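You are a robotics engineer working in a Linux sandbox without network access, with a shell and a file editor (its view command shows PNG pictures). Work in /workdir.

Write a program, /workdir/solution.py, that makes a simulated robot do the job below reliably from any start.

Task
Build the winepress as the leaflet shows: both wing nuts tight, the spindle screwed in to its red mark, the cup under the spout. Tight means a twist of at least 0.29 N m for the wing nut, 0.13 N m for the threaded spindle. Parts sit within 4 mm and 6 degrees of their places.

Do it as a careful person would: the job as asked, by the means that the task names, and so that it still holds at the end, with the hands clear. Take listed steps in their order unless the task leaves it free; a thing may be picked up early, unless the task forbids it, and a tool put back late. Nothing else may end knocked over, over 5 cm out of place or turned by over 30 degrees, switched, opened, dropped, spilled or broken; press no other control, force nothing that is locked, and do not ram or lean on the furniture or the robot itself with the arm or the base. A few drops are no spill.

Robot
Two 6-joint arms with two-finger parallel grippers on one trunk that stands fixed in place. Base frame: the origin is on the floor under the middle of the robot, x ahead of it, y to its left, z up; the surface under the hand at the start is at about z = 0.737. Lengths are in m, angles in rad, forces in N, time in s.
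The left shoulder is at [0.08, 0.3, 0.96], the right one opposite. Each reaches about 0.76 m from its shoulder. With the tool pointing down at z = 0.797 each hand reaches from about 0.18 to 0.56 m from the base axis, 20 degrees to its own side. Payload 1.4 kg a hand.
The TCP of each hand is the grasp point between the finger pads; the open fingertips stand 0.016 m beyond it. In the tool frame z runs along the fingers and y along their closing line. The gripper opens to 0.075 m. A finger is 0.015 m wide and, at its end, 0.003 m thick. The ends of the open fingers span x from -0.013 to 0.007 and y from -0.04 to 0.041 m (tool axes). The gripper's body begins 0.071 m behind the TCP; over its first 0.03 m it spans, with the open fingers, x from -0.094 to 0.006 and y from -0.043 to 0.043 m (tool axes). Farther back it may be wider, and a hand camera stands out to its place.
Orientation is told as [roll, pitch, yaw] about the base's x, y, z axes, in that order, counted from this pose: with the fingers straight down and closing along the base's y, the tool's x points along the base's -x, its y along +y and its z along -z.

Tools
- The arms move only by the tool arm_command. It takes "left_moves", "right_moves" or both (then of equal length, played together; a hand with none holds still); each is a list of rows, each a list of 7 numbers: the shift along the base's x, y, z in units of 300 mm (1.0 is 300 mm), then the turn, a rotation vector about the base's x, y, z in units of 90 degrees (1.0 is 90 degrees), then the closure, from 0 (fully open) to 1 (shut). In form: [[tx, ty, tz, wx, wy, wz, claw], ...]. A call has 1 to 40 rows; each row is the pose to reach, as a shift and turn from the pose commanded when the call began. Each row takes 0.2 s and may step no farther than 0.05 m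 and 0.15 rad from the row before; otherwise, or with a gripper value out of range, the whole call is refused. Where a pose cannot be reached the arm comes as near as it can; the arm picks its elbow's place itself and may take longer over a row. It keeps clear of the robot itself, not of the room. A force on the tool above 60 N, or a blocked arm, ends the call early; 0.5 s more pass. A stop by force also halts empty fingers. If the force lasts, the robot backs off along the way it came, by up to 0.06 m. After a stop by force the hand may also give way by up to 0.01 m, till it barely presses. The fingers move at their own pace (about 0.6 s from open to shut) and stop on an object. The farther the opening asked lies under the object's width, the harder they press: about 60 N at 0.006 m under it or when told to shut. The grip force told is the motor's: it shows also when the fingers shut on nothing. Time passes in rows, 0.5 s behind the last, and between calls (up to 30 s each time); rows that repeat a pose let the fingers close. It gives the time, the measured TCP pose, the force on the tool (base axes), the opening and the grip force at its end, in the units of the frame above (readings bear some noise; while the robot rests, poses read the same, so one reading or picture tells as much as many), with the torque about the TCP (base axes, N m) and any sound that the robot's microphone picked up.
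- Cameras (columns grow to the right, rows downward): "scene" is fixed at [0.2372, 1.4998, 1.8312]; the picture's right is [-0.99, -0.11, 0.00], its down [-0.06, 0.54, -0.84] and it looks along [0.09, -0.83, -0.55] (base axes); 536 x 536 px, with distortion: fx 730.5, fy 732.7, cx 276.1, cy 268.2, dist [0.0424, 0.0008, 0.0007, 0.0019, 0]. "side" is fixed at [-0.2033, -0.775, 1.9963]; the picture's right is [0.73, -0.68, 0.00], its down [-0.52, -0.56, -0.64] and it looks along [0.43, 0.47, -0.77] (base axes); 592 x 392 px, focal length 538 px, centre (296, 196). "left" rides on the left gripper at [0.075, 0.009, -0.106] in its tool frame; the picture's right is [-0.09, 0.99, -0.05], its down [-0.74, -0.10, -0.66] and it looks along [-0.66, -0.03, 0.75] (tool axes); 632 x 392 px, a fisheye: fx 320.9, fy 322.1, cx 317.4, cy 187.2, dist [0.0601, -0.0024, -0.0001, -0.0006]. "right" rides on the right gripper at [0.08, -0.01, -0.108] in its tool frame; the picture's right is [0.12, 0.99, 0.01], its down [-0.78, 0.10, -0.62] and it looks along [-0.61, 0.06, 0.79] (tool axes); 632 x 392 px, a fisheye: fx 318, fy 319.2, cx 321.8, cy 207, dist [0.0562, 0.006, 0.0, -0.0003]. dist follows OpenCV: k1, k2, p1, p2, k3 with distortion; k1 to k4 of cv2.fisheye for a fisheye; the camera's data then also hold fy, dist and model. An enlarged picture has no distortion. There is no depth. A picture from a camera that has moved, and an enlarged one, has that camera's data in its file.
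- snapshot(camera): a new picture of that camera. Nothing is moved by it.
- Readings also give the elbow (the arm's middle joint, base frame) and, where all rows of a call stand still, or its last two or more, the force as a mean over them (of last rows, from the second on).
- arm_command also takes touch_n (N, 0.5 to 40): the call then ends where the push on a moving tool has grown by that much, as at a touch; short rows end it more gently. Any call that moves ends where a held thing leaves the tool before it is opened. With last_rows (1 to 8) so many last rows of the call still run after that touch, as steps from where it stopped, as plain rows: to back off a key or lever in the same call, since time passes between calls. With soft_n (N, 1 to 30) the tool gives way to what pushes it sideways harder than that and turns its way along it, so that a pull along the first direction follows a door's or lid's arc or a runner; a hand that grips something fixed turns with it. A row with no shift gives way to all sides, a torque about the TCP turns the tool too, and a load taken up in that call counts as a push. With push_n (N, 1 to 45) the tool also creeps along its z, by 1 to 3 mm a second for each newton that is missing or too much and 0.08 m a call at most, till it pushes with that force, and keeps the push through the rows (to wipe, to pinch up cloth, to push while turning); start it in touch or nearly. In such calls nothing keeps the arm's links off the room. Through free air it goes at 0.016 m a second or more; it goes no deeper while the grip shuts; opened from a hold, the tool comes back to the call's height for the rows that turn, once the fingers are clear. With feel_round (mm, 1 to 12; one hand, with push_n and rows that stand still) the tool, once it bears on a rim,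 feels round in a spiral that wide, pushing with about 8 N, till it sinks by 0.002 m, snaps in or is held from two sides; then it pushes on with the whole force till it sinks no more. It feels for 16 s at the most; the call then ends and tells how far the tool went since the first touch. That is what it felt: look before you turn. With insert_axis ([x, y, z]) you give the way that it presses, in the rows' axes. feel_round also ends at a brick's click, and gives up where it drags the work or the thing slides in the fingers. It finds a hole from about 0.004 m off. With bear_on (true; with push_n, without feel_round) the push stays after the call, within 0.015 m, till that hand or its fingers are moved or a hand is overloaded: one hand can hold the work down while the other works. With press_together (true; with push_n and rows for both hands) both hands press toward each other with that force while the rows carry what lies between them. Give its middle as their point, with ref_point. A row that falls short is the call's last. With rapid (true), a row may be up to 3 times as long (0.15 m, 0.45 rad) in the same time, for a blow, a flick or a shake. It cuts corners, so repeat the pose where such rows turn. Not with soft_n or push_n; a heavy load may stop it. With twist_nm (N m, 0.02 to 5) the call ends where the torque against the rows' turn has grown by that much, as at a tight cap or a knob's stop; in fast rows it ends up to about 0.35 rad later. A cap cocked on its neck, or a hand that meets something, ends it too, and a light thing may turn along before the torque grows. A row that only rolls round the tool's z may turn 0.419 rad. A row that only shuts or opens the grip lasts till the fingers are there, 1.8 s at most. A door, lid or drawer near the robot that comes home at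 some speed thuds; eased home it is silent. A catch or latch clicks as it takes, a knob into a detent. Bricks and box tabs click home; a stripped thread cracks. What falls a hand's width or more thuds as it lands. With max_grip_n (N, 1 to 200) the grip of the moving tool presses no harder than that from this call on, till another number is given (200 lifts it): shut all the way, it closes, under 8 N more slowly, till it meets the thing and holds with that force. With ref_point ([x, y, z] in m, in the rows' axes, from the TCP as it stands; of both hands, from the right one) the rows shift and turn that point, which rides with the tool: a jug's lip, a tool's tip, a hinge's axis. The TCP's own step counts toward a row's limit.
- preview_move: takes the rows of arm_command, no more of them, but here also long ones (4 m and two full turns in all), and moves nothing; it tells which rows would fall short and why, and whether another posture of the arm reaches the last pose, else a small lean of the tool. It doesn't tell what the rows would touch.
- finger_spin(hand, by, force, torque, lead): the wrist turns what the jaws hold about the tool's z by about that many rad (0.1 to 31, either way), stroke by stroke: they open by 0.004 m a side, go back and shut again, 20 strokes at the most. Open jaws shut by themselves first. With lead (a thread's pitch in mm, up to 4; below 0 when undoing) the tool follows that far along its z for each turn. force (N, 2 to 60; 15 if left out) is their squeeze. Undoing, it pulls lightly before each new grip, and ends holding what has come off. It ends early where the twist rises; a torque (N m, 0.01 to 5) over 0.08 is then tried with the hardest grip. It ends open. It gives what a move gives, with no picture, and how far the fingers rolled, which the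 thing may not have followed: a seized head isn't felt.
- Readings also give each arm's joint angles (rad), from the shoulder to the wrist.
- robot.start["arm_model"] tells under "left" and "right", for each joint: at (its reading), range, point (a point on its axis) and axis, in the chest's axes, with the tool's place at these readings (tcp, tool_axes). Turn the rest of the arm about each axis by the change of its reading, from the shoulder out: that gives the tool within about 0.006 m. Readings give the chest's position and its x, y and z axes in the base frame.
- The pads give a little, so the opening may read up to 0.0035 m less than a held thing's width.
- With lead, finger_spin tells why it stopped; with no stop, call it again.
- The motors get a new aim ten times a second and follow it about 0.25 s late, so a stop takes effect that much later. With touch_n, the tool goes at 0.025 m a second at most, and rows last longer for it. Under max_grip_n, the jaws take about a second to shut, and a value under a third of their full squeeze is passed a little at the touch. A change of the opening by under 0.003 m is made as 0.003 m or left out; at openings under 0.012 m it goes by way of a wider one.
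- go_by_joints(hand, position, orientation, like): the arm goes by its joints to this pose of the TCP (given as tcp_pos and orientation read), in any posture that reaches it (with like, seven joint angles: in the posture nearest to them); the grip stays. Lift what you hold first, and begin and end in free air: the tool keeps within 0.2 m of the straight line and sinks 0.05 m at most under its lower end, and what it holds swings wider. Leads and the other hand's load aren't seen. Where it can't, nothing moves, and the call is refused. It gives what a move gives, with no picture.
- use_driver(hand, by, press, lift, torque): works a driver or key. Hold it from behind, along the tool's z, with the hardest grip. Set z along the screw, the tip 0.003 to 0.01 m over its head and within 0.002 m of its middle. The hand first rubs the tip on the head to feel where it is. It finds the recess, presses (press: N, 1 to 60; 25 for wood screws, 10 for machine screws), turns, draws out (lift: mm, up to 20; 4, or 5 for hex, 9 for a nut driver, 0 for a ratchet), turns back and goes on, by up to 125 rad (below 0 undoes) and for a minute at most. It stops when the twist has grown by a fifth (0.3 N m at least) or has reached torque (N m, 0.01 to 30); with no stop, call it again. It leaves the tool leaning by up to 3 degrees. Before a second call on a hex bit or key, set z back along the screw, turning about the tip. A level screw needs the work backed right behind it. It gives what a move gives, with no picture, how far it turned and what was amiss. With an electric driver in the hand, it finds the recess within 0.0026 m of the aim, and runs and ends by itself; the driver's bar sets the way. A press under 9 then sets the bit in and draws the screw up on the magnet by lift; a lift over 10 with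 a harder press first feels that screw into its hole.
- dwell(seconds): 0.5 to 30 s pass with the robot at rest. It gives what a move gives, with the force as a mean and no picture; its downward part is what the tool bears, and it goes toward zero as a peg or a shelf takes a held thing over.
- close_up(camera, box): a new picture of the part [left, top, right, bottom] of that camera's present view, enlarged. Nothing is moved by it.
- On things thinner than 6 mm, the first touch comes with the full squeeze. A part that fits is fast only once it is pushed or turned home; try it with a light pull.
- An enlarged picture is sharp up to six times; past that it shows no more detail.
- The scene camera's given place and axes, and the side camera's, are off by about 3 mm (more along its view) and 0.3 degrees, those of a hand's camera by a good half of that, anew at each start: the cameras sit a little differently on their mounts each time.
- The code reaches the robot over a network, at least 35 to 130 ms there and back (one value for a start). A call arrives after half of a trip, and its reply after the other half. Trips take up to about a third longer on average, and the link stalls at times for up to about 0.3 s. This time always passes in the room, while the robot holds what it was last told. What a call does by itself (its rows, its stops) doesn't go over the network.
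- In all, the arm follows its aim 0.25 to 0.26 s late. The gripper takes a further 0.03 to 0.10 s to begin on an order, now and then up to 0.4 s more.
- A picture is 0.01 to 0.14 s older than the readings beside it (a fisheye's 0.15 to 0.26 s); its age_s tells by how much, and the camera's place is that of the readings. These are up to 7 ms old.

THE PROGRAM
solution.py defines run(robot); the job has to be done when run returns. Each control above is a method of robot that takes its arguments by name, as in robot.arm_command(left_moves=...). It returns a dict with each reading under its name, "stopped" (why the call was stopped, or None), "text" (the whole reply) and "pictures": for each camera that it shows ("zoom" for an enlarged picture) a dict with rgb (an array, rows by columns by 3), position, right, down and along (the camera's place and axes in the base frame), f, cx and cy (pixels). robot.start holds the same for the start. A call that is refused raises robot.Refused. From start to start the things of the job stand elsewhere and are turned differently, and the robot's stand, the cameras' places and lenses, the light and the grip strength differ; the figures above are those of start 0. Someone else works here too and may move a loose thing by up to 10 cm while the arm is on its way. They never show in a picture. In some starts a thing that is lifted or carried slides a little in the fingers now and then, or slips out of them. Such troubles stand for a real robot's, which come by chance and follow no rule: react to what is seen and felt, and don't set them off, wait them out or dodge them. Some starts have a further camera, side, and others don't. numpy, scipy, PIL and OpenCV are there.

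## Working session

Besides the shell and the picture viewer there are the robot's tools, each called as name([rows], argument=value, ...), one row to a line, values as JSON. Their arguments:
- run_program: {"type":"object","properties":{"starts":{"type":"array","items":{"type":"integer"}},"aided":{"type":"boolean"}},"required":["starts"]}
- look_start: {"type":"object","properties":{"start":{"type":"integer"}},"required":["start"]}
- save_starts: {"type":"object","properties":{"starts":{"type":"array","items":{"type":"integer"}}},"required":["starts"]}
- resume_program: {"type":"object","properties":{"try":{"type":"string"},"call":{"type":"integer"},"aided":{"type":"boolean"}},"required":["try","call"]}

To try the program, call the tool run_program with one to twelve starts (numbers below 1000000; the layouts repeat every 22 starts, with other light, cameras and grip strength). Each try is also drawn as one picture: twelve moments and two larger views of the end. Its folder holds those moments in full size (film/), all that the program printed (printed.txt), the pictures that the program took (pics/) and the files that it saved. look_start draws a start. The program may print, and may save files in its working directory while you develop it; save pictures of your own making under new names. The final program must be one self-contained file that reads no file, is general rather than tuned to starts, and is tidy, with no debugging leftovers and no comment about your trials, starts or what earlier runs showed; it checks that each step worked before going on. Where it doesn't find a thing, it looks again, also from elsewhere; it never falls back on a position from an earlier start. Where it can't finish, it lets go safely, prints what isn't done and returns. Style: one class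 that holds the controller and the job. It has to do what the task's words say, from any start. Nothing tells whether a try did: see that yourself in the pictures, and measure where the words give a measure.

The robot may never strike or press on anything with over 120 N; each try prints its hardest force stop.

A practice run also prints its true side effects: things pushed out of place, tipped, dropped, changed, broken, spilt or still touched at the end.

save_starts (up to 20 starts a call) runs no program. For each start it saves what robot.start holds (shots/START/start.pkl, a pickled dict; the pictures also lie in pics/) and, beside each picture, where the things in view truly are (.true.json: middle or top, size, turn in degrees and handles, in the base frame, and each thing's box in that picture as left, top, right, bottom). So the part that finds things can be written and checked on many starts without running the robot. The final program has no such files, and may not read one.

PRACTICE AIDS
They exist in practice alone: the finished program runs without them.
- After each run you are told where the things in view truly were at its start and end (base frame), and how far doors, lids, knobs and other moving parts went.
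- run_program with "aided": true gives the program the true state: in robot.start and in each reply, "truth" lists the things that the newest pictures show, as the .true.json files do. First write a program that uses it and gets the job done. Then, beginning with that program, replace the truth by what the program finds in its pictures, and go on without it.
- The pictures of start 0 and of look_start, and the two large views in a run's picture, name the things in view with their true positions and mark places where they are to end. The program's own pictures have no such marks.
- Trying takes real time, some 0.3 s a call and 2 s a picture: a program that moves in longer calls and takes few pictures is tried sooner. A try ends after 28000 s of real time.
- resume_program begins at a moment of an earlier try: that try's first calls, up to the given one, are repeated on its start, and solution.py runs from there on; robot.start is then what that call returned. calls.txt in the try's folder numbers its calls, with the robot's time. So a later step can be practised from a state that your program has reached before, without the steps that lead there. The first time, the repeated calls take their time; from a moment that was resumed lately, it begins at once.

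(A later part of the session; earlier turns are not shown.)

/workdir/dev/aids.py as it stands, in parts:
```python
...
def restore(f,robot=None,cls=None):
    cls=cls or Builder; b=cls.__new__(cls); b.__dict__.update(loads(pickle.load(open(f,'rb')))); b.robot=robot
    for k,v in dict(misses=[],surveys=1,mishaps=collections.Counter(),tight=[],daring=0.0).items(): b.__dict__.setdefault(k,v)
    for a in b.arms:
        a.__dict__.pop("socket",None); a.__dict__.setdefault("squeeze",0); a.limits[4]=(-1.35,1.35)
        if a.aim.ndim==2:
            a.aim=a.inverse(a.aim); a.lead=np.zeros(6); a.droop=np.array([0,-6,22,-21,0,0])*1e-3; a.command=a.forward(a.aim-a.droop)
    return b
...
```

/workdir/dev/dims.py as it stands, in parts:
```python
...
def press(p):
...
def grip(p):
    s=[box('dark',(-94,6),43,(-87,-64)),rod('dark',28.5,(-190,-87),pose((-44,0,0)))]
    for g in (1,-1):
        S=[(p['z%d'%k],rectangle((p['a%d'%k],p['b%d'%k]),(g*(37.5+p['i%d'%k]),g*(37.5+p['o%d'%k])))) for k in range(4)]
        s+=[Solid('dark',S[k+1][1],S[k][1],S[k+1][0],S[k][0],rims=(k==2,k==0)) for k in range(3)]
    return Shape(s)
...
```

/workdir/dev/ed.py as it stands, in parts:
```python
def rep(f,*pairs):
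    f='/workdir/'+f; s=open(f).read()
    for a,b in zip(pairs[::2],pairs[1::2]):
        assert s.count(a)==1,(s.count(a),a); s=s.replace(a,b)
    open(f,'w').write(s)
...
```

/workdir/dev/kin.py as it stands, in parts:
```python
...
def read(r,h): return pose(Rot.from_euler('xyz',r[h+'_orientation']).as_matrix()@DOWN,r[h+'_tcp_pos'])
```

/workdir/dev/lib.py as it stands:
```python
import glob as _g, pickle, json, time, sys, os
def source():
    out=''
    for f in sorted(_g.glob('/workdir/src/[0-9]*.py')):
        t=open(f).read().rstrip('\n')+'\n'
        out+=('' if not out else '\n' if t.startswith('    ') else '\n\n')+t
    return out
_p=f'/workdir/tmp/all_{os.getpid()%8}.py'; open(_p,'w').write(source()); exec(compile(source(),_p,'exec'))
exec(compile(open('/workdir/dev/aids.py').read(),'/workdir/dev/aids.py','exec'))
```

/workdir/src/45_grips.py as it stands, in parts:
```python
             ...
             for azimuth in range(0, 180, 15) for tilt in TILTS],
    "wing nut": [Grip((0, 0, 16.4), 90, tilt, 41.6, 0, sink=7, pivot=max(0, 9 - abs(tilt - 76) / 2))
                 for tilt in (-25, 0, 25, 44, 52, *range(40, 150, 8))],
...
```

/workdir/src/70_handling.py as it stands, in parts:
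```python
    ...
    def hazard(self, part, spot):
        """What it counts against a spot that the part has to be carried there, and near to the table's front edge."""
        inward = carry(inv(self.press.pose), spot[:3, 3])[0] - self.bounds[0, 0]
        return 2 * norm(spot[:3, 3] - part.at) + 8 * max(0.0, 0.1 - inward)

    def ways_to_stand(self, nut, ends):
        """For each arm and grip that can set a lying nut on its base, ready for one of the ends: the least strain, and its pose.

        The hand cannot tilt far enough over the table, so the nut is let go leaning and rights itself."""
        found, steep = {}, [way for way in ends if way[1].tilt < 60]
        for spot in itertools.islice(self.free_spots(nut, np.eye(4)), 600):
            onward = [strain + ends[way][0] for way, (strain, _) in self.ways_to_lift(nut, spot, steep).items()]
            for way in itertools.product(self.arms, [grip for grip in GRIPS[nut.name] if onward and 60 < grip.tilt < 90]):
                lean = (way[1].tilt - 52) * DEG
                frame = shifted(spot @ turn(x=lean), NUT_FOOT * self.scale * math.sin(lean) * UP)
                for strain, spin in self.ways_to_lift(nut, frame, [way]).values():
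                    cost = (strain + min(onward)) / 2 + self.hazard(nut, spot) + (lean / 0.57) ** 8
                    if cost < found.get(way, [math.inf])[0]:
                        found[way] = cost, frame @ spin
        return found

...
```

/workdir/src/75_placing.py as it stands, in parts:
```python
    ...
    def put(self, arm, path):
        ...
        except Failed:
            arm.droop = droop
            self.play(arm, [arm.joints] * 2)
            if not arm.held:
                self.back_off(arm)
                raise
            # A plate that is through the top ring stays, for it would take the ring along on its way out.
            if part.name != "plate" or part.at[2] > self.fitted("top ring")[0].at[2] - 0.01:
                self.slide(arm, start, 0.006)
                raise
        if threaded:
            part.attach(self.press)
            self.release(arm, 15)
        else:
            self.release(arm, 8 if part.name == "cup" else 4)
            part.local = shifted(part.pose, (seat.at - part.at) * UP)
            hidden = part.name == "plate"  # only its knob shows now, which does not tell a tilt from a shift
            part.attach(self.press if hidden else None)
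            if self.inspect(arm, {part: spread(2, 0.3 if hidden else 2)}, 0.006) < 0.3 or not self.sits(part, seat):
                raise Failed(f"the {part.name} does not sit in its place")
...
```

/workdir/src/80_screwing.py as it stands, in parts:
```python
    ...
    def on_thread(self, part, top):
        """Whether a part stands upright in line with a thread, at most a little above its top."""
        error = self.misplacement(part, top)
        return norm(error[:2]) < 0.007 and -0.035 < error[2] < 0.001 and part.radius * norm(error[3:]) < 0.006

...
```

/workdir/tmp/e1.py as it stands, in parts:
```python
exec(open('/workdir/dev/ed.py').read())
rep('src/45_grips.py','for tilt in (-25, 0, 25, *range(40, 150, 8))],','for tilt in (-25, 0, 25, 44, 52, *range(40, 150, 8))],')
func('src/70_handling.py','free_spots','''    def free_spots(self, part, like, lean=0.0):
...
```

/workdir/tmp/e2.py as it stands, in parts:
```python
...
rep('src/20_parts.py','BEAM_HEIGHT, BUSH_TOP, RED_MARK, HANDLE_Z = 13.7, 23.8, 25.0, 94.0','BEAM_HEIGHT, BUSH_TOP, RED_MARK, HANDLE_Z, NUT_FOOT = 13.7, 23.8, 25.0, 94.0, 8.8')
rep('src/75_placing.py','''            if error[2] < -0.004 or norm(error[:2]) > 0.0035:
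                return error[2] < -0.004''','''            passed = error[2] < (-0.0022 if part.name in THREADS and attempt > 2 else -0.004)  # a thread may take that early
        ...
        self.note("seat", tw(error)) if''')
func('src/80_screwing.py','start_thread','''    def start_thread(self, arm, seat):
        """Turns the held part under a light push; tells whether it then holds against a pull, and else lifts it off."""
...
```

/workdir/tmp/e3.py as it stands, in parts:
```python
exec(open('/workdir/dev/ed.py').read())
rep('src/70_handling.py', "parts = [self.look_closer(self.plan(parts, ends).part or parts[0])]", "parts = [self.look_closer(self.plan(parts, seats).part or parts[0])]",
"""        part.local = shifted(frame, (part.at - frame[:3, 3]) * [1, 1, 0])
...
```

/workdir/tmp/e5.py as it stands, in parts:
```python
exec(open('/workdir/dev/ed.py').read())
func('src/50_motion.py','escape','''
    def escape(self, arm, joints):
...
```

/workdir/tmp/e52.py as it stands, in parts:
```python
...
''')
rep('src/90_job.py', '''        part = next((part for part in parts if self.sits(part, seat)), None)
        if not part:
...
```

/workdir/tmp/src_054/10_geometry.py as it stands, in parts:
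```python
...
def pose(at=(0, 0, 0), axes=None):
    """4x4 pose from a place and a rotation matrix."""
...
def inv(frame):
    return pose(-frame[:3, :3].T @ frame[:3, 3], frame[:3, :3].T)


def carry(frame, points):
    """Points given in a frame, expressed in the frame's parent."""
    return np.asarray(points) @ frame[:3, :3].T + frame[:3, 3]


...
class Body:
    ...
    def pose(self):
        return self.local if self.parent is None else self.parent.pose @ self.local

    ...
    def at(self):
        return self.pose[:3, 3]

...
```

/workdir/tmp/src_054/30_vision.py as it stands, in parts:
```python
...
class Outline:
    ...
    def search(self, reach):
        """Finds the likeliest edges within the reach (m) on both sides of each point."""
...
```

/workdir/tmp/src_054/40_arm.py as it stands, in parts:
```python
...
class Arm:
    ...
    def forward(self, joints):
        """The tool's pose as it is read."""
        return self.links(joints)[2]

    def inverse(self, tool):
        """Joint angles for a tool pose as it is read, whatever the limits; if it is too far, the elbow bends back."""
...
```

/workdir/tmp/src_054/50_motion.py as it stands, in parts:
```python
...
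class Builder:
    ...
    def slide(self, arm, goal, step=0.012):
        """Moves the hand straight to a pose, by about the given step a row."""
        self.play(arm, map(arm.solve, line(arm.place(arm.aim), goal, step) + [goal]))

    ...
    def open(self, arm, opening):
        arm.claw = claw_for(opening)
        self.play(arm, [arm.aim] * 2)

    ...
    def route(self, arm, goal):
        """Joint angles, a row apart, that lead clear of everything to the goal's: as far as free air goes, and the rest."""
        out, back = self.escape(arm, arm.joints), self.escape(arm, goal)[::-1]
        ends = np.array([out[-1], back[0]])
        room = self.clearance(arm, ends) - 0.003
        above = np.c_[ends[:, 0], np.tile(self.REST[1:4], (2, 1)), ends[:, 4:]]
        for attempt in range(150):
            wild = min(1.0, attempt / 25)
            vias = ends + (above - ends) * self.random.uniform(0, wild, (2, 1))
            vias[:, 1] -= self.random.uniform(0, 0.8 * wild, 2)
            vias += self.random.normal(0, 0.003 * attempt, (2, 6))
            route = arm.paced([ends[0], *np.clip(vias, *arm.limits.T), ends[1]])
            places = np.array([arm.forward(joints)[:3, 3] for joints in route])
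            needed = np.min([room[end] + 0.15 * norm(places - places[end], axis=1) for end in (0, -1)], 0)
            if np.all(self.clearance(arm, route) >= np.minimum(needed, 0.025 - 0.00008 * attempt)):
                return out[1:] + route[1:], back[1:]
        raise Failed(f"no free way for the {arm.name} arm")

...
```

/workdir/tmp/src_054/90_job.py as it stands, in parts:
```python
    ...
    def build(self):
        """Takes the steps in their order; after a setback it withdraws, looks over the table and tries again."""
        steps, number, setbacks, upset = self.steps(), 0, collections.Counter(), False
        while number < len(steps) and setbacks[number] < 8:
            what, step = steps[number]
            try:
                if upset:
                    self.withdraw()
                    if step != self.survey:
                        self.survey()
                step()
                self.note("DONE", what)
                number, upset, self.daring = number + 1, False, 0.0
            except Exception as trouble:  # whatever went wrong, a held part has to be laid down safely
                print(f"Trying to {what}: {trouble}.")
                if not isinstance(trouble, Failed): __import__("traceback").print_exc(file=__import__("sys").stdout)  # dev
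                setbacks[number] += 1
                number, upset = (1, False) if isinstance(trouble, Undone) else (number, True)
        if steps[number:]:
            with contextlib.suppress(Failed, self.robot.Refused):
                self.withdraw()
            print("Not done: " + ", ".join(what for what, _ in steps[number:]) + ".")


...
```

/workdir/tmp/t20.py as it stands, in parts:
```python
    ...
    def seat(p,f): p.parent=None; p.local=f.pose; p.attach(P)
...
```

```bash
cd /workdir; cat > tmp/t30.py <<'EOF'
exec(open('/workdir/dev/lib.py').read())
import re
for run in ('056_start69','056_start71','056_start72','056_start73','056_start124'):
  L=open(f'/workdir/runs/{run}/log.txt').read()
  for n in re.findall(r'FAIL: call (\d+)',L):
    b=restore(f'/workdir/runs/{run}/cp_{n}.pkl')
    a=max(b.arms,key=lambda a:(a.grip is not None))
    print(run,n,a.name,'tcp',(a.hand.at*1e3).round(),'h',round((a.hand.at[2]-b.table.at[2])*1e3),'inward',round((carry(inv(b.press.pose),a.hand.at)[0]-b.bounds[0,0])*1e3),'tilt',round(math.degrees(math.acos(-a.hand.pose[2,2]))),'lay',(a.lay[:3,3]*1e3).round(),round(math.degrees(math.acos(a.lay[2,2]))))
EOF
python3 tmp/t30.py 2>&1 | head -30; grep -v "^   leg" runs/056_start124/log.txt | cut -c1-150 | tail -42
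```

```text
056_start69 70 right tcp [ 452. -483.  798.] h 60 inward 108 tilt 27 lay [ 392. -565.  746.] 98
056_start69 209 right tcp [ 465. -347.  805.] h 67 inward 121 tilt 23 lay [ 470. -328.  749.] 116
056_start69 276 right tcp [ 455. -334.  807.] h 69 inward 111 tilt 44 lay [ 479. -301.  747.] 98
056_start69 318 right tcp [ 409. -268.  792.] h 54 inward 65 tilt 17 lay [ 428. -325.  750.] 116
056_start69 383 right tcp [ 549. -490.  783.] h 45 inward 205 tilt 35 lay [ 550. -508.  747.] 98
056_start69 448 right tcp [ 513. -375.  987.] h 249 inward 169 tilt 59 lay [ 453. -454.  737.] 0
056_start69 540 right tcp [604. -18. 985.] h 248 inward 260 tilt 54 lay [ 441. -435.  738.] 0
056_start69 594 right tcp [598. -21. 989.] h 251 inward 254 tilt 52 lay [398. -47. 738.] 0
056_start71 227 right tcp [ 447. -297.  830.] h 102 inward 171 tilt 28 lay [ 440. -284.  740.] 116
056_start71 298 right tcp [ 502. -320.  751.] h 23 inward 226 tilt 43 lay [ 471. -344.  737.] 98
056_start71 389 right tcp [ 495. -398.  837.] h 109 inward 218 tilt 34 lay [ 508. -415.  740.] 116
056_start72 79 right tcp [ 438. -278.  846.] h 105 inward 96 tilt 31 lay [ 438. -262.  753.] 116
056_start73 201 right tcp [ 407. -246.  773.] h 34 inward 89 tilt 17 lay [ 404. -231.  748.] 98
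056_start124 274 right tcp [ 523. -216.  959.] h 222 inward 264 tilt 49 lay [ 520. -408.  737.] 0
056_start124 279 right tcp [ 524. -217.  966.] h 229 inward 265 tilt 37 lay [ 520. -408.  737.] 0
056_start124 281 right tcp [ 519. -235.  968.] h 231 inward 262 tilt 45 lay [ 520. -408.  737.] 0
wing nut 1.53 0 [0.52, -0.408, 0.748]; plan wing nut 0.9 right 90 40 0; -;
  look221 r[0.1 0.2 0.1|-0.1 0.0 -0.1] wing[1.2 -0.3 -0.0|-0.0 -0.0 1.2] 64/63
  look223 r[-0.6 0.0 0.1|0.0 -0.1 -0.0] wing[0.0 -0.3 -0.1|-0.0 -0.0 0.7] 65/63
closed 39.7 40.7 [-2.4 -1.0 -7.7|0.2 -0.2 0.3]
  look229 r[0.0 0.0 0.0|0.0 0.0 0.0] wing[-0.4 -4.1 1.6|-11.7 -2.5 -1.9] 78/78
in hand [-5.4 0.9 -9.4|3.4 11.6 0.2]
  look235 r[0.7 -0.9 0.5|-0.3 -0.2 -0.2] wing[-0.1 2.6 0.3|6.7 -0.4 -0.5] 62/60
line up [-0.1 -2.3 -13.4|-6.8 0.2 0.3]
  look241 r[0.2 -0.4 0.5|0.0 -0.2 -0.2] wing[0.1 -0.5 0.1|0.2 -0.6 -0.3] 60/60
line up [0.4 -0.7 0.6|-0.5 0.8 -0.0]
seek [2.4 5.0 -1.5|1.4 -0.6 0.3] [-0.7 -0.5  4.4]
  look245 r[0.2 1.1 1.0|-0.3 -0.0 -0.1] wing[0.1 0.9 -0.0|1.8 -0.4 0.5] 61/58
line up [2.6 -2.1 -1.2|-2.1 -0.0 -1.1]
  look250 r[0.3 -0.8 0.5|0.1 -0.1 0.0] wing[-0.2 -0.2 0.1|0.2 0.5 -0.3] 61/60
line up [-0.7 0.1 0.7|-0.4 -0.3 0.6]
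  look253 r[-1.2 0.4 -0.5|0.1 -0.2 -0.1] wing[0.0 -0.5 0.2|0.3 0.3 0.1] 62/62
seek [0.3 0.5 -2.6|0.7 0.2 0.1] [-0.4 -1.1  5.5]
  look256 r[0.4 1.0 0.6|-0.1 0.1 -0.1] wing[0.3 0.0 -0.4|-1.6 -1.2 0.8] 63/61
seek [0.5 -0.8 -6.4|-1.1 -1.4 0.6] [-2.1  0.6 -2.7]
  look259 r[-0.6 0.7 0.3|-0.0 -0.1 -0.2] wing[0.0 -0.3 0.1|-0.8 0.1 0.1] 63/63
seat [0.3 -0.6 -0.5|-0.7 -1.2 -0.0]
  look263 r[1.6 -0.3 0.8|0.2 0.1 0.1] wing[-0.1 -1.5 -0.3|-6.1 -0.0 0.1] 64/60
thread -110 -0.5 [ 0.3 -1.5 -4.8]
  look266 r[1.1 -0.9 1.3|0.3 0.0 -0.0] wing[-0.2 -0.1 -0.0|0.4 0.7 -0.6] 65/61
thread -110 -0.4 [ -0.8  -3.7 -12.8]
  look270 r[0.9 1.3 3.4|-0.2 -0.0 -0.4] wing[0.4 0.9 0.2|3.2 -1.4 2.1] 62/62
line up [0.2 0.3 9.3|-1.5 1.0 -1.1]
Trying to tighten the right wing nut: the right hand meets something.
## FAIL: call 274 t=454.0
  [276 stopped in row 6 (right hand): the force on the tool passed its limit at 68 N (the readings are from after the stop); =m]
travel: the right arm was stopped on its way
  [278 stopped in row 5 (right hand): the force on the tool passed its limit at 62 N (the readings are from after the stop); =m]
travel: the right arm was stopped on its way
  [279 stopped in row 5 (right hand): the force on the tool passed its limit at 60 N (the readings are from after the stop); =m]
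travel: the right arm was stopped on its way
Trying to tighten the right wing nut: the right arm was stopped on its way.
## FAIL: call 279 t=465.9
  [281 stopped in row 8 (right hand): the force on the tool passed its limit at 60 N (the readings are from after the stop); =m]
travel: the wing nut slipped out of the fingers
Trying to tighten the right wing nut: the wing nut slipped out of the fingers.
## FAIL: call 281 t=470.4
57 65 64 foot ring 1.33 0 [0.741, -0.317, 0.746]; top ring 1.57 0 [0.657, 0.094, 0.745]; plate 1.44 0 [0.63, 0.296, 0.766]; block 1.58 0 [0.317, -0.51
```

```bash
cd /workdir; cat > dev/nut3.py <<'EOF'
import glob,re,sys,numpy as np
V=lambda s:np.array([float(x) for x in re.findall(r'-?\d+\.\d',s)])
for f in sorted(glob.glob(f'/workdir/runs/{sys.argv[1]}*_start*/log.txt')):
    run=f.split('/')[3]; cur=None
    for l in open(f).read().split('\n'):
        m=re.search(r'plan wing nut ([\d.]+) (\w+) 90 (\d+) 0; -',l)
        if m: cur=[run[9:],m.group(1),m.group(2)[0],m.group(3),'|']; t=float(m.group(3)); held=False
        if not cur: continue
        if l.startswith('in hand'): t+=V(l)[4]; held=True; cur.append('h%.0f'%t)
        m=re.search(r'look\d+ .*wing(\[.*?\])',l)
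        if m and held: t-=V(m.group(1))[3]; cur.append('%.0f'%t)
        if l.startswith('line up'): cur[-1]+='L'
        if l.startswith('seek'): cur.append('s%.1f'%V(l)[2])
        if l.startswith('thread'): cur.append('T'+'/'.join(l.split()[1:3]))
        if l.startswith(('Trying','##')): print(*cur,l.split(':')[1][:30] if l[0]=='T' else ''); cur=None
EOF
python3 dev/nut3.py 056 | cut -c1-220; grep -n "def start_thread" -A16 tmp/src_054/80_screwing.py; sed -n 70,120p dev/aids.py
```

```text
124 1.3 r 48 | h54 48L 48L s-2.8 47 s-6.0 47 50 T-76/-0.5 
124 0.9 r 40 | h52 45L 45L s-1.5 43L 43L 42 s-2.6 44 s-6.4 45 51 T-110/-0.5 50 T-110/-0.4 47L  the right hand meets somethin
69 1.3 r 56 | h60  the wing nut slipped out of t
69 1.7 r 52 | h54 48L 48L 48L 48L 47L  the wing nut has turned in th
69 2.2 r 56 | h52 42L  the wing nut has turned in th
71 1.3 l 48 | h53 49L 48L 48L 50 s-4.1 52 54 T-93/-0.1 
71 1.1 r 48 | h54 54L 54L 54L s-2.2 51 s-0.6 54L 56L 56L s-3.4 56 s-1.4 s-5.4 57 59 T-93/0.1 
72 1.4 r 64 | h62 63L 62L 64L 60L 60L 60 s-4.4 60 61 T-76/1.2 
72 1.0 r 48 | h55 54L 55L s-3.2 55 s-3.6 s-3.7 52 s-3.4 52 58 T-93/0.7 
73 1.1 l 44 | h55 50L 50L 50L s-1.7 49L 49L 49L s-1.2 49L 50L 50L 50L 49L s-5.4 55 54 T-99/0.5 
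73 1.3 r 56 | h56 58L 58L 60 s-4.7 60 62 T-81/1.0 
74 1.5 l 48 | h52 53L 53L 53L 53L s-3.6 57 s-3.8 s-6.2 59 59 T-93/-0.6 
74 1.3 r 56 | h61 59L 58L 56L 56L s-3.2 60 s0.1 58L 57L 57 s-3.0 57 s-7.2 56 56 T-76/-0.1 
8:    def start_thread(self, arm, seat):
9-        """Turns the held part under a light push; tells whether it then holds against a light pull, and else lifts it off."""
10-        part = arm.held
11-        tool = self.hand_for(arm, shifted(seat.pose, -0.003 * UP))
12-        end, highest = -FIRST_TURN, max(part.at[2], seat.at[2] + 0.001) + 0.0013
13-        while end > -2.0 and self.strain(arm, [swung(tool, seat.at, end - 0.1)], arm.opening, [part]) < 2:
14-            end -= 0.1
15-        self.circle(arm, tool, seat.at, 0, end, 0.08)
16-        self.slide(arm, shifted(swung(tool, seat.at, end), 0.009 * UP), 0.002)
17-        self.inspect(arm, {part: self.in_hand(arm, 0.4)})
18-        self.note("thread", round(end / DEG), round((part.at[2] - seat.at[2]) / MM, 1), arm.force)
19-        if part.at[2] < highest and norm((part.at - seat.at)[:2]) < 0.004:
20-            self.slide(arm, swung(tool, seat.at, end), 0.002)
21-            return True
22-        tool = shifted(tool, 0.015 * UP)
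23-        self.slide(arm, swung(tool, seat.at, end), 0.002)
24-        self.circle(arm, tool, seat.at, end, 0)
    def __init__(s,robot,n=0): s.r=robot; s.n=n; s.start=robot.start; s.Refused=robot.Refused; s.last=robot.start
    def __getattr__(s,k):
        f=getattr(s.r,k)
        def g(**a):
            s.n+=1; r=f(**a)
            if 'clock' in r: s.last=r
            odd=[l.replace('; the commanded pose is now the measured one','; =m') for l in r['text'].split('\n') if l and not l.startswith(('stops so far','clock','left_','right_','chest','left joints','right joints'))]
            if odd and k not in('snapshot','close_up'): print(f'  [{s.n}',*odd,end=']\n')
            return r
        return g
def mark(b,label):
    pickle.dump(dump(b),open(f'cp_{b.robot.n}.pkl','wb')); print(f'## {label}: call {b.robot.n} t={b.robot.last.get("clock")}',flush=True)
def begin(robot,cp=None):
    if not cp: return Builder(Counting(robot))
    run,n=cp; return restore(_g.glob(f'/workdir/runs/{run}*/cp_{n}.pkl')[0],Counting(robot,n))
_look=Builder.look
QUIET=False
def _look2(s,views,doubts,marks=(),reach=0.005,sure=0.45):
    h0=[a.hand.pose for a in s.arms]; p0=[p.local for p in doubts]
    r=_look(s,views,doubts,marks,reach,sure); n=getattr(s.robot,'n',0); o=s.__dict__.pop('outlines')
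    if not QUIET: print(f'  look{n}',*[f'{a.name[0]}{tw(offset(h,a.hand.pose))}' for a,h in zip(s.arms,h0) if views[0].carrier is a.hand],*[f'{p.name[:4]}{tw(offset(q,p.local))}' for p,q in zip(doubts,p0)],*['%d/%d'%t for t in s.tries])
    tile([draw(v,o) for v in views],len(views),f'look{n}.jpg')
    return r
Builder.look=_look2
def tw(t): return '['+' '.join(f'{x:.1f}' for x in t[:3]/MM)+'|'+' '.join(f'{x:.1f}' for x in t[3:]/DEG)+']'
def pic(run,n):
    f=_g.glob(f'/workdir/runs/{run}*/pics/{n:03d}_*.png')[0]; p=json.load(open(f[:-3]+'json')); p['rgb']=np.array(Image.open(f).convert('RGB')); return p
def cp(run,n): return restore(_g.glob(f'/workdir/runs/{run}*/cp_{n}.pkl')[0])
def plot(series,W=1250,H=130,lim=None,label=''):
    im=np.full((H,W,3),255,np.uint8); lo,hi=lim or (min(np.min(s) for s in series),max(np.max(s) for s in series))
    Y=lambda y:(H-4-(np.asarray(y)-lo)/(hi-lo+1e-9)*(H-8)); cv2.line(im,(0,int(Y(0))),(W,int(Y(0))),(200,200,200)); im[-1]=0
    for s,c in zip(series,((0,0,0),(255,0,0),(0,150,0),(0,0,255),(200,150,0))):
        P=np.c_[np.linspace(3,W-3,len(s)),Y(s)]; cv2.polylines(im,[(P*16).astype(np.int32)],False,c,1,cv2.LINE_AA,4)
    cv2.putText(im,f'{label} {lo:.1f}..{hi:.1f}',(2,10),0,0.35,(0,0,0)); return im
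def resync(b,n):
    b.robot.n=n
    for a in b.arms:
        a.update(b.robot.start); a.aim=a.joints; a.command=a.forward(a.aim+a.lead-a.droop)
def topview(b,extra=(),px=420):
    X,Y=np.meshgrid(np.linspace(.95,.15,int(.8*px)),np.linspace(.65,-.7,int(1.35*px)),indexing='ij'); P=np.c_[X.ravel(),Y.ravel(),0*X.ravel()+.75]; e=np.array([.5,0,20.])
    d,c,n=cast(b.scene+[b.trunk]+list(extra),e,unit(P-e)); C=np.array([x or (255,255,255) for x in COLOURS.values()],np.uint8)
    return C[c].reshape(*X.shape,3)
def who(b,arm,q,only=None):
    load = None if arm.held is None else arm.held.skin(arm.held.local)
    B=arm.balls(q,arm.opening,load); bodies=only or [x for x in b.scene+[b.trunk] if x is not arm.held]
    G=np.array([x.distance(B[:,:3],0.2)-B[:,3] for x in bodies]); i,k=np.unravel_index(G.argmin(),G.shape)
    return f'{G.min()*1e3:.0f} ball{k}{(B[k]*1e3).round().astype(int).tolist()} {bodies[i].name} other {b.other(arm).apart(B)*1e3-40:.0f}'
class _P(pickle.Pickler):
    def persistent_id(s,o):
        if isinstance(o,Shape): return next((('S',n) for n,x in SHAPES.items() if x is o),None)
        if isinstance(o,View): return ('V',{k:v for k,v in o.picture.items() if k!='rgb'},o.picture['rgb'].shape,o.carrier,o.mount)
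```

```bash
cd /workdir; sed -n 140,224p src/40_arm.py
```

```text
    def motions(self, joints):
        """How each joint shifts and turns the hand, in the hand's axes."""
        points, wrist, tool = self.links(joints)
        axes = np.array([UP, wrist[:, 1], wrist[:, 1], wrist[:, 1], wrist[:, 0], tool[:3, 2]])
        arms = tool[:3, 3] - np.array([self.base, *points, points[3]])
        return np.r_[tool[:3, :3].T @ np.cross(axes, arms).T, tool[:3, :3].T @ axes.T]

    def influence(self, joints):
        """How each of the errors shifts and turns the hand, in the hand's axes."""
        truly = joints + self.joint_errors(joints)
        motions, shifts = self.motions(truly), np.r_[self.forward(truly)[:3, :3].T, np.zeros((3, 3))]
        return np.c_[motions, motions - shifts @ self.home_motion, motions[:, 1:4] * self.levers(joints), shifts, np.eye(6)]

    def hand_doubt(self):
        influence = self.influence(self.joints)
        return influence @ self.doubt @ influence.T

    def believe(self, errors, doubt):
        self.errors, self.doubt = errors, (doubt + doubt.T) / 2
        self.shift = errors[15:18] + (self.home - self.forward(self.HOME + errors[6:12]))[:3, 3]
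        self.bracket = nudged(np.eye(4), errors[18:])
        self.hand.local = self.place(self.joints)

    def loosen(self, kept):
        """Forgets all but a part of what is known about the backlash."""
        keep = np.r_[np.ones(6) * kept, np.ones(18)]
        fresh = np.diag((1 - keep ** 2) * np.r_[self.PLAY, np.zeros(18)] ** 2)
        self.believe(self.errors * keep, self.doubt * np.outer(keep, keep) + fresh)

    def distrust(self, shift):
        """Allows that the whole arm may be off by about this much more."""
        self.doubt = self.doubt + np.diag(np.r_[np.zeros(15), [shift ** 2] * 3, np.zeros(6)])

    def update(self, reply):
        """Takes in the readings of a reply."""
        self.opening, self.squeeze, self.force, self.torque = [
            np.array(reply[self.name + key])[()] for key in ("_width", "_grasp_force", "_wrist_force", "_ft_torque")]
        self.hand.shape = gripper_shape(max(0, round(self.opening / MM)))
        self.stand_at(self.reading(reply))

    def stand_at(self, read):
        before, self.read, self.joints = self.joints, read, self.inverse(read)
        self.loosen(0.97 * np.exp(-np.abs(self.joints - before) / 0.25))

    def learn(self, seen_pose, noise=0.0, left=0.0):
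        """Takes in the hand's pose as seen: either a measurement and its noise, or an estimate and the doubt left."""
        doubt = self.hand_doubt() + noise
        gain = self.doubt @ self.influence(self.joints).T @ np.linalg.inv(doubt)
        self.believe(self.errors + gain @ offset(self.place(self.joints), seen_pose),
                     self.doubt - gain @ (doubt - left) @ gain.T)

    def stance(self, point, azimuth, dip, far):
        """The hand's pose in which the camera sees a point, clear of the fingers, in this direction and at this distance."""
        squint = math.atan2(-self.mount[0, 2], self.mount[2, 2]) - 20 * DEG
        turned = tool_pose((0, 0, 0), azimuth, PI / 2 - dip - squint)
        eye = point - far * tool_pose((0, 0, 0), azimuth, PI / 2 - dip)[:3, 2]
        return shifted(turned, eye - carry(turned, self.mount[:3, 3]))

    def paced(self, corners):
        """Joint angles along straight lines through the corners, a row apart, starting and ending gently."""
        fine = np.vstack([np.linspace(first, last, 7) for first, last in zip(corners, corners[1:])])
        tools = [self.forward(joints) for joints in fine]
        steps = np.array([offset(first, last) for first, last in zip(tools, tools[1:])])
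        rows = np.r_[0, np.cumsum(np.maximum(norm(steps[:, :3], axis=1) / 0.036, norm(steps[:, 3:], axis=1) / 0.125))]
        marks = np.r_[0, np.cumsum([0.5] + [1] * int(rows[-1]) + [0.5])]
        return list(np.array([np.interp(marks / marks[-1] * rows[-1], rows, column) for column in fine.T]).T)

    def balls(self, joints, opening, load=None):
        """Balls (x, y, z, radius) that fill the arm, the gripper, its camera and its load."""
        (shoulder, elbow, pitch, centre), wrist, tool = self.links(joints + self.joint_errors(joints))
        stalk = np.linspace([-0.012, 0, -0.12], self.mount[:3, 3] - 0.011 * self.mount[:3, 2], 9)
        hand = np.r_[gripper_balls(round(opening / MM)), np.c_[stalk, [0.007] * 8 + [0.017]]]
        if load is not None:
            hand = np.r_[hand, np.c_[load, np.zeros(len(load))]]
        links = np.r_[np.linspace(elbow, pitch, 6), [0.25 * shoulder + 0.75 * elbow],
                      [centre - 0.06 * wrist[:, 0], (pitch + centre) / 2 - 0.04 * wrist[:, 0]]]
        middles = np.r_[carry(tool @ self.bracket, hand[:, :3]), links] + self.shift
        return np.c_[middles, np.r_[hand[:, 3], [0.055, 0.055] + [0.042] * 7]]

    def apart(self, balls, joints=None):
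        """How near each set of balls comes to this arm."""
        own = self.balls(self.joints if joints is None else joints, self.opening)
        return np.min([norm(balls[..., :3] - ball[:3], axis=-1) - balls[..., 3] - ball[3]
                       for ball in np.r_[own[:2], own[own[:, 3] > 0.01]]], (0, -1))
```

```bash
cd /workdir; cat > tmp/e4.py <<'EOF'
exec(open('/workdir/dev/ed.py').read())
rep('src/45_grips.py', "pivot=max(0, 9 - abs(tilt - 76) / 2))", "pivot=max(4 * (tilt < 76), 9 - abs(tilt - 76) / 2))")
rep('src/80_screwing.py', "norm((part.at - seat.at)[:2]) < 0.004:", "norm((part.at - seat.at)[:2]) < 0.007:")
rep('src/75_placing.py', """                self.slide(arm, start, 0.006)
                raise
""", """                self.slide(arm, start, 0.006)
                if not threaded or not self.on_thread(part, path[0]):  # if it stays down, its thread has taken after all
                    raise
""")
rep('src/50_motion.py', """            needed = np.min(""", """            if arm.held and not attempt:  # a load goes the straight way where it can
                places = np.linspace(places[0], places[-1], len(route))
                route = [arm.inverse(pose(place, arm.forward(joints)[:3, :3])) for place, joints in zip(places, route)]
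                if min(map(arm.slack, route)) < 0 or np.abs(np.diff(route, axis=0)).max() > 0.3:
                    continue
            needed = np.min(""")
rep('src/70_handling.py', "8 * max(0.0, 0.1 - inward)", "12 * max(0.0, 0.12 - inward)", "60 < grip.tilt < 90", "60 < grip.tilt < 85")
rep('src/90_job.py', "setbacks[number] < 8", "setbacks[number] < 12")
EOF
python3 tmp/e4.py; python3 dev/build.py dev/go.py MAXFAIL=14; CAR=1 PLAN="wing nut" timeout 570 bash tmp/both.sh dev/sim.py "0 2 3 4 6 8" "9 10 11 13 15 16" | uniq | tr -d ';' | sed 's/ wing nut//; s/right/r/g; s/left/l/g' | tr '\n' ',' | sed 's/edge x ....,/&\n/g' | cut -c1-520
```

```text
2726 lines
 stand - 3.9 r 90 0 0, stand 1.7 r 90 72 0 -, 1.4 r 90 52 0 -, stand - 4.6 r 180 18 0, stand 1.7 r 90 72 0 -, 1.0 r 90 40 0 -,0 781 calls worst gap -9.0 after set the beam lay_down 66s, carry rows 591 beyond edge 0.00 within 5cm 0.01 heights [0.1 0.15 0.22 0.27 0.38] edge x 0.26,
 stand 2.7 r 90 72 0 -, 1.5 l 90 56 0 -, stand - 3.6 r 90 0 0, stand 1.5 r 90 72 0 -, 1.0 r 90 48 0 -,2 797 calls worst gap -8.3 after tighten the l lay_down 51s, carry rows 589 beyond edge 0.00 within 5cm 0.01 heights [0.1 0.16 0.23 0.28 0.39] edge x 0.31,
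 stand - 4.3 r 90 18 0, stand 1.7 r 90 72 0 -, 1.6 r 90 56 0 -, - 3.2 r 0 46 0, 1.0 r 90 48 0 -,3 803 calls worst gap -8.1 after tighten the r lay_down 51s, carry rows 621 beyond edge 0.01 within 5cm 0.02 heights [0.09 0.15 0.22 0.29 0.41] edge x 0.34,
 stand - 5.5 r 90 40 0, stand 3.0 r 90 72 0 -, 1.3 l 90 52 0 -, stand - 4.7 l 90 128 0, stand 2.1 l 90 80 0 -, 1.6 r 90 52 0 -,4 805 calls worst gap -7.3 after set the beam lay_down 64s, carry rows 639 beyond edge 0.00 within 5cm 0.03 heights [0.11 0.15 0.22 0.27 0.39] edge x 0.33,
 stand 2.5 r 90 72 0 -, 2.1 r 90 64 0 -, stand - 3.1 r 90 120 0, stand 1.5 r 90 72 0 -, 1.1 r 90 48 0 -,6 773 calls worst gap -8.2 after tighten the r lay_down 55s, carry rows 658 beyond edge 0.00 within 5cm 0.03 heights [0.09 0.15 0.23 0.29 0.43] edge x 0.33,
 stand - 4.5 r 90 32 0, stand 2.4 r 90 72 0 -, 1.9 l 90 48 0 -, stand - 4.1 r 90 18 0, stand 2.6 r 90 72 0 -, 1.8 r 90 64 0 -,8 815 calls worst gap -8.4 after tighten the l lay_down 55s, carry rows 618 beyond edge 0.00 within 5cm 0.00 heights [0.1 0.16 0.24 0.29 0.39] edge x 0.33,
 stand - 5.2 r 0 18 0, stand 3.3 r 90 80 0 -, 1.3 l 90 56 0 -, stand - 5.1 r 180 46 0, stand 2.7 r 90 80 0 -, 1.3 r 90 48 0 -,9 819 calls worst gap -7.2 after set the beam lay_down 71s, carry rows 586 beyond edge 0.00 within 5cm 0.00 heights [0.09 0.16 0.22 0.28 0.46] edge x 0.30,
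 stand 2.4 l 90 72 0 -, 1.3 l 90 56 0 -, stand - 3.1 r 90 128 0, stand 1.9 r 90 72 0 -, 1.7 r 90 52 0 -,10 766 calls worst gap -7.8 after tighten the l lay_down 62s, carry rows 608 beyond edge 0.00 within 5cm 0.00 heights [0.09 0.15 0.22 0.28 0.44] edge x 0.35,
 stand - 4.3 r 90 18 0, stand 1.5 r 90 72 0 -, 1.2 r 90 48 0 -, stand - 3.1 r 90 112 0, stand 1.8 r 90 80 0 -, 1.0 r 90 44 0 -,11 773 calls worst gap -6.9 after set the beam lay_down 66s, carry rows 583 beyond edge 0.01 within 5cm 0.03 heights [0.11 0.15 0.23 0.26 0.35] edge x 0.27,
 stand 1.9 r 90 72 0 -, 1.3 l 90 44 0 -, stand - 3.5 r 0 0 0, stand 1.5 r 90 72 0 -, 1.0 r 90 44 0 -,13 772 calls worst gap -9.0 after tighten the l lay_down 56s, carry rows 546 beyond edge 0.00 within 5cm 0.00 heights [0.12 0.15 0.2 0.27 0.44] edge x 0.25,
 stand - 4.7 r 0 32 0, stand 2.5 r 90 72 0 -, 1.5 r 90 56 0 -, stand - 3.7 r 0 32 0, stand 1.7 r 90 72 0 -, 1.1 r 90 48 0 -,15 897 calls worst gap -7.8 after tighten the l lay_down 65s, carry rows 702 beyond edge 0.00 within 5cm 0.00 heights [0.09 0.16 0.24 0.3 0.5 ] edge x 0.33,
 stand - 3.9 r 90 144 0, stand 2.0 r 90 80 0 -, 1.3 r 90 52 0 -, stand - 3.0 r 90 120 0, stand 1.5 r 90 72 0 -, 1.0 r 90 40 0 -,16 834 calls worst gap -6.5 after tighten the l lay_down 69s, carry rows 625 beyond edge 0.00 within 5cm 0.00 heights [0.09 0.16 0.24 0.3 0.42] edge x 0.28,
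```

```bash
cd /workdir; rm -rf runs/056*/rec runs/056*/pics runs/056*/look*.jpg; rm -rf tmp/src_057; cp -r src tmp/src_057; tail -2 solution.py
```

```text
MAXFAIL=14
```

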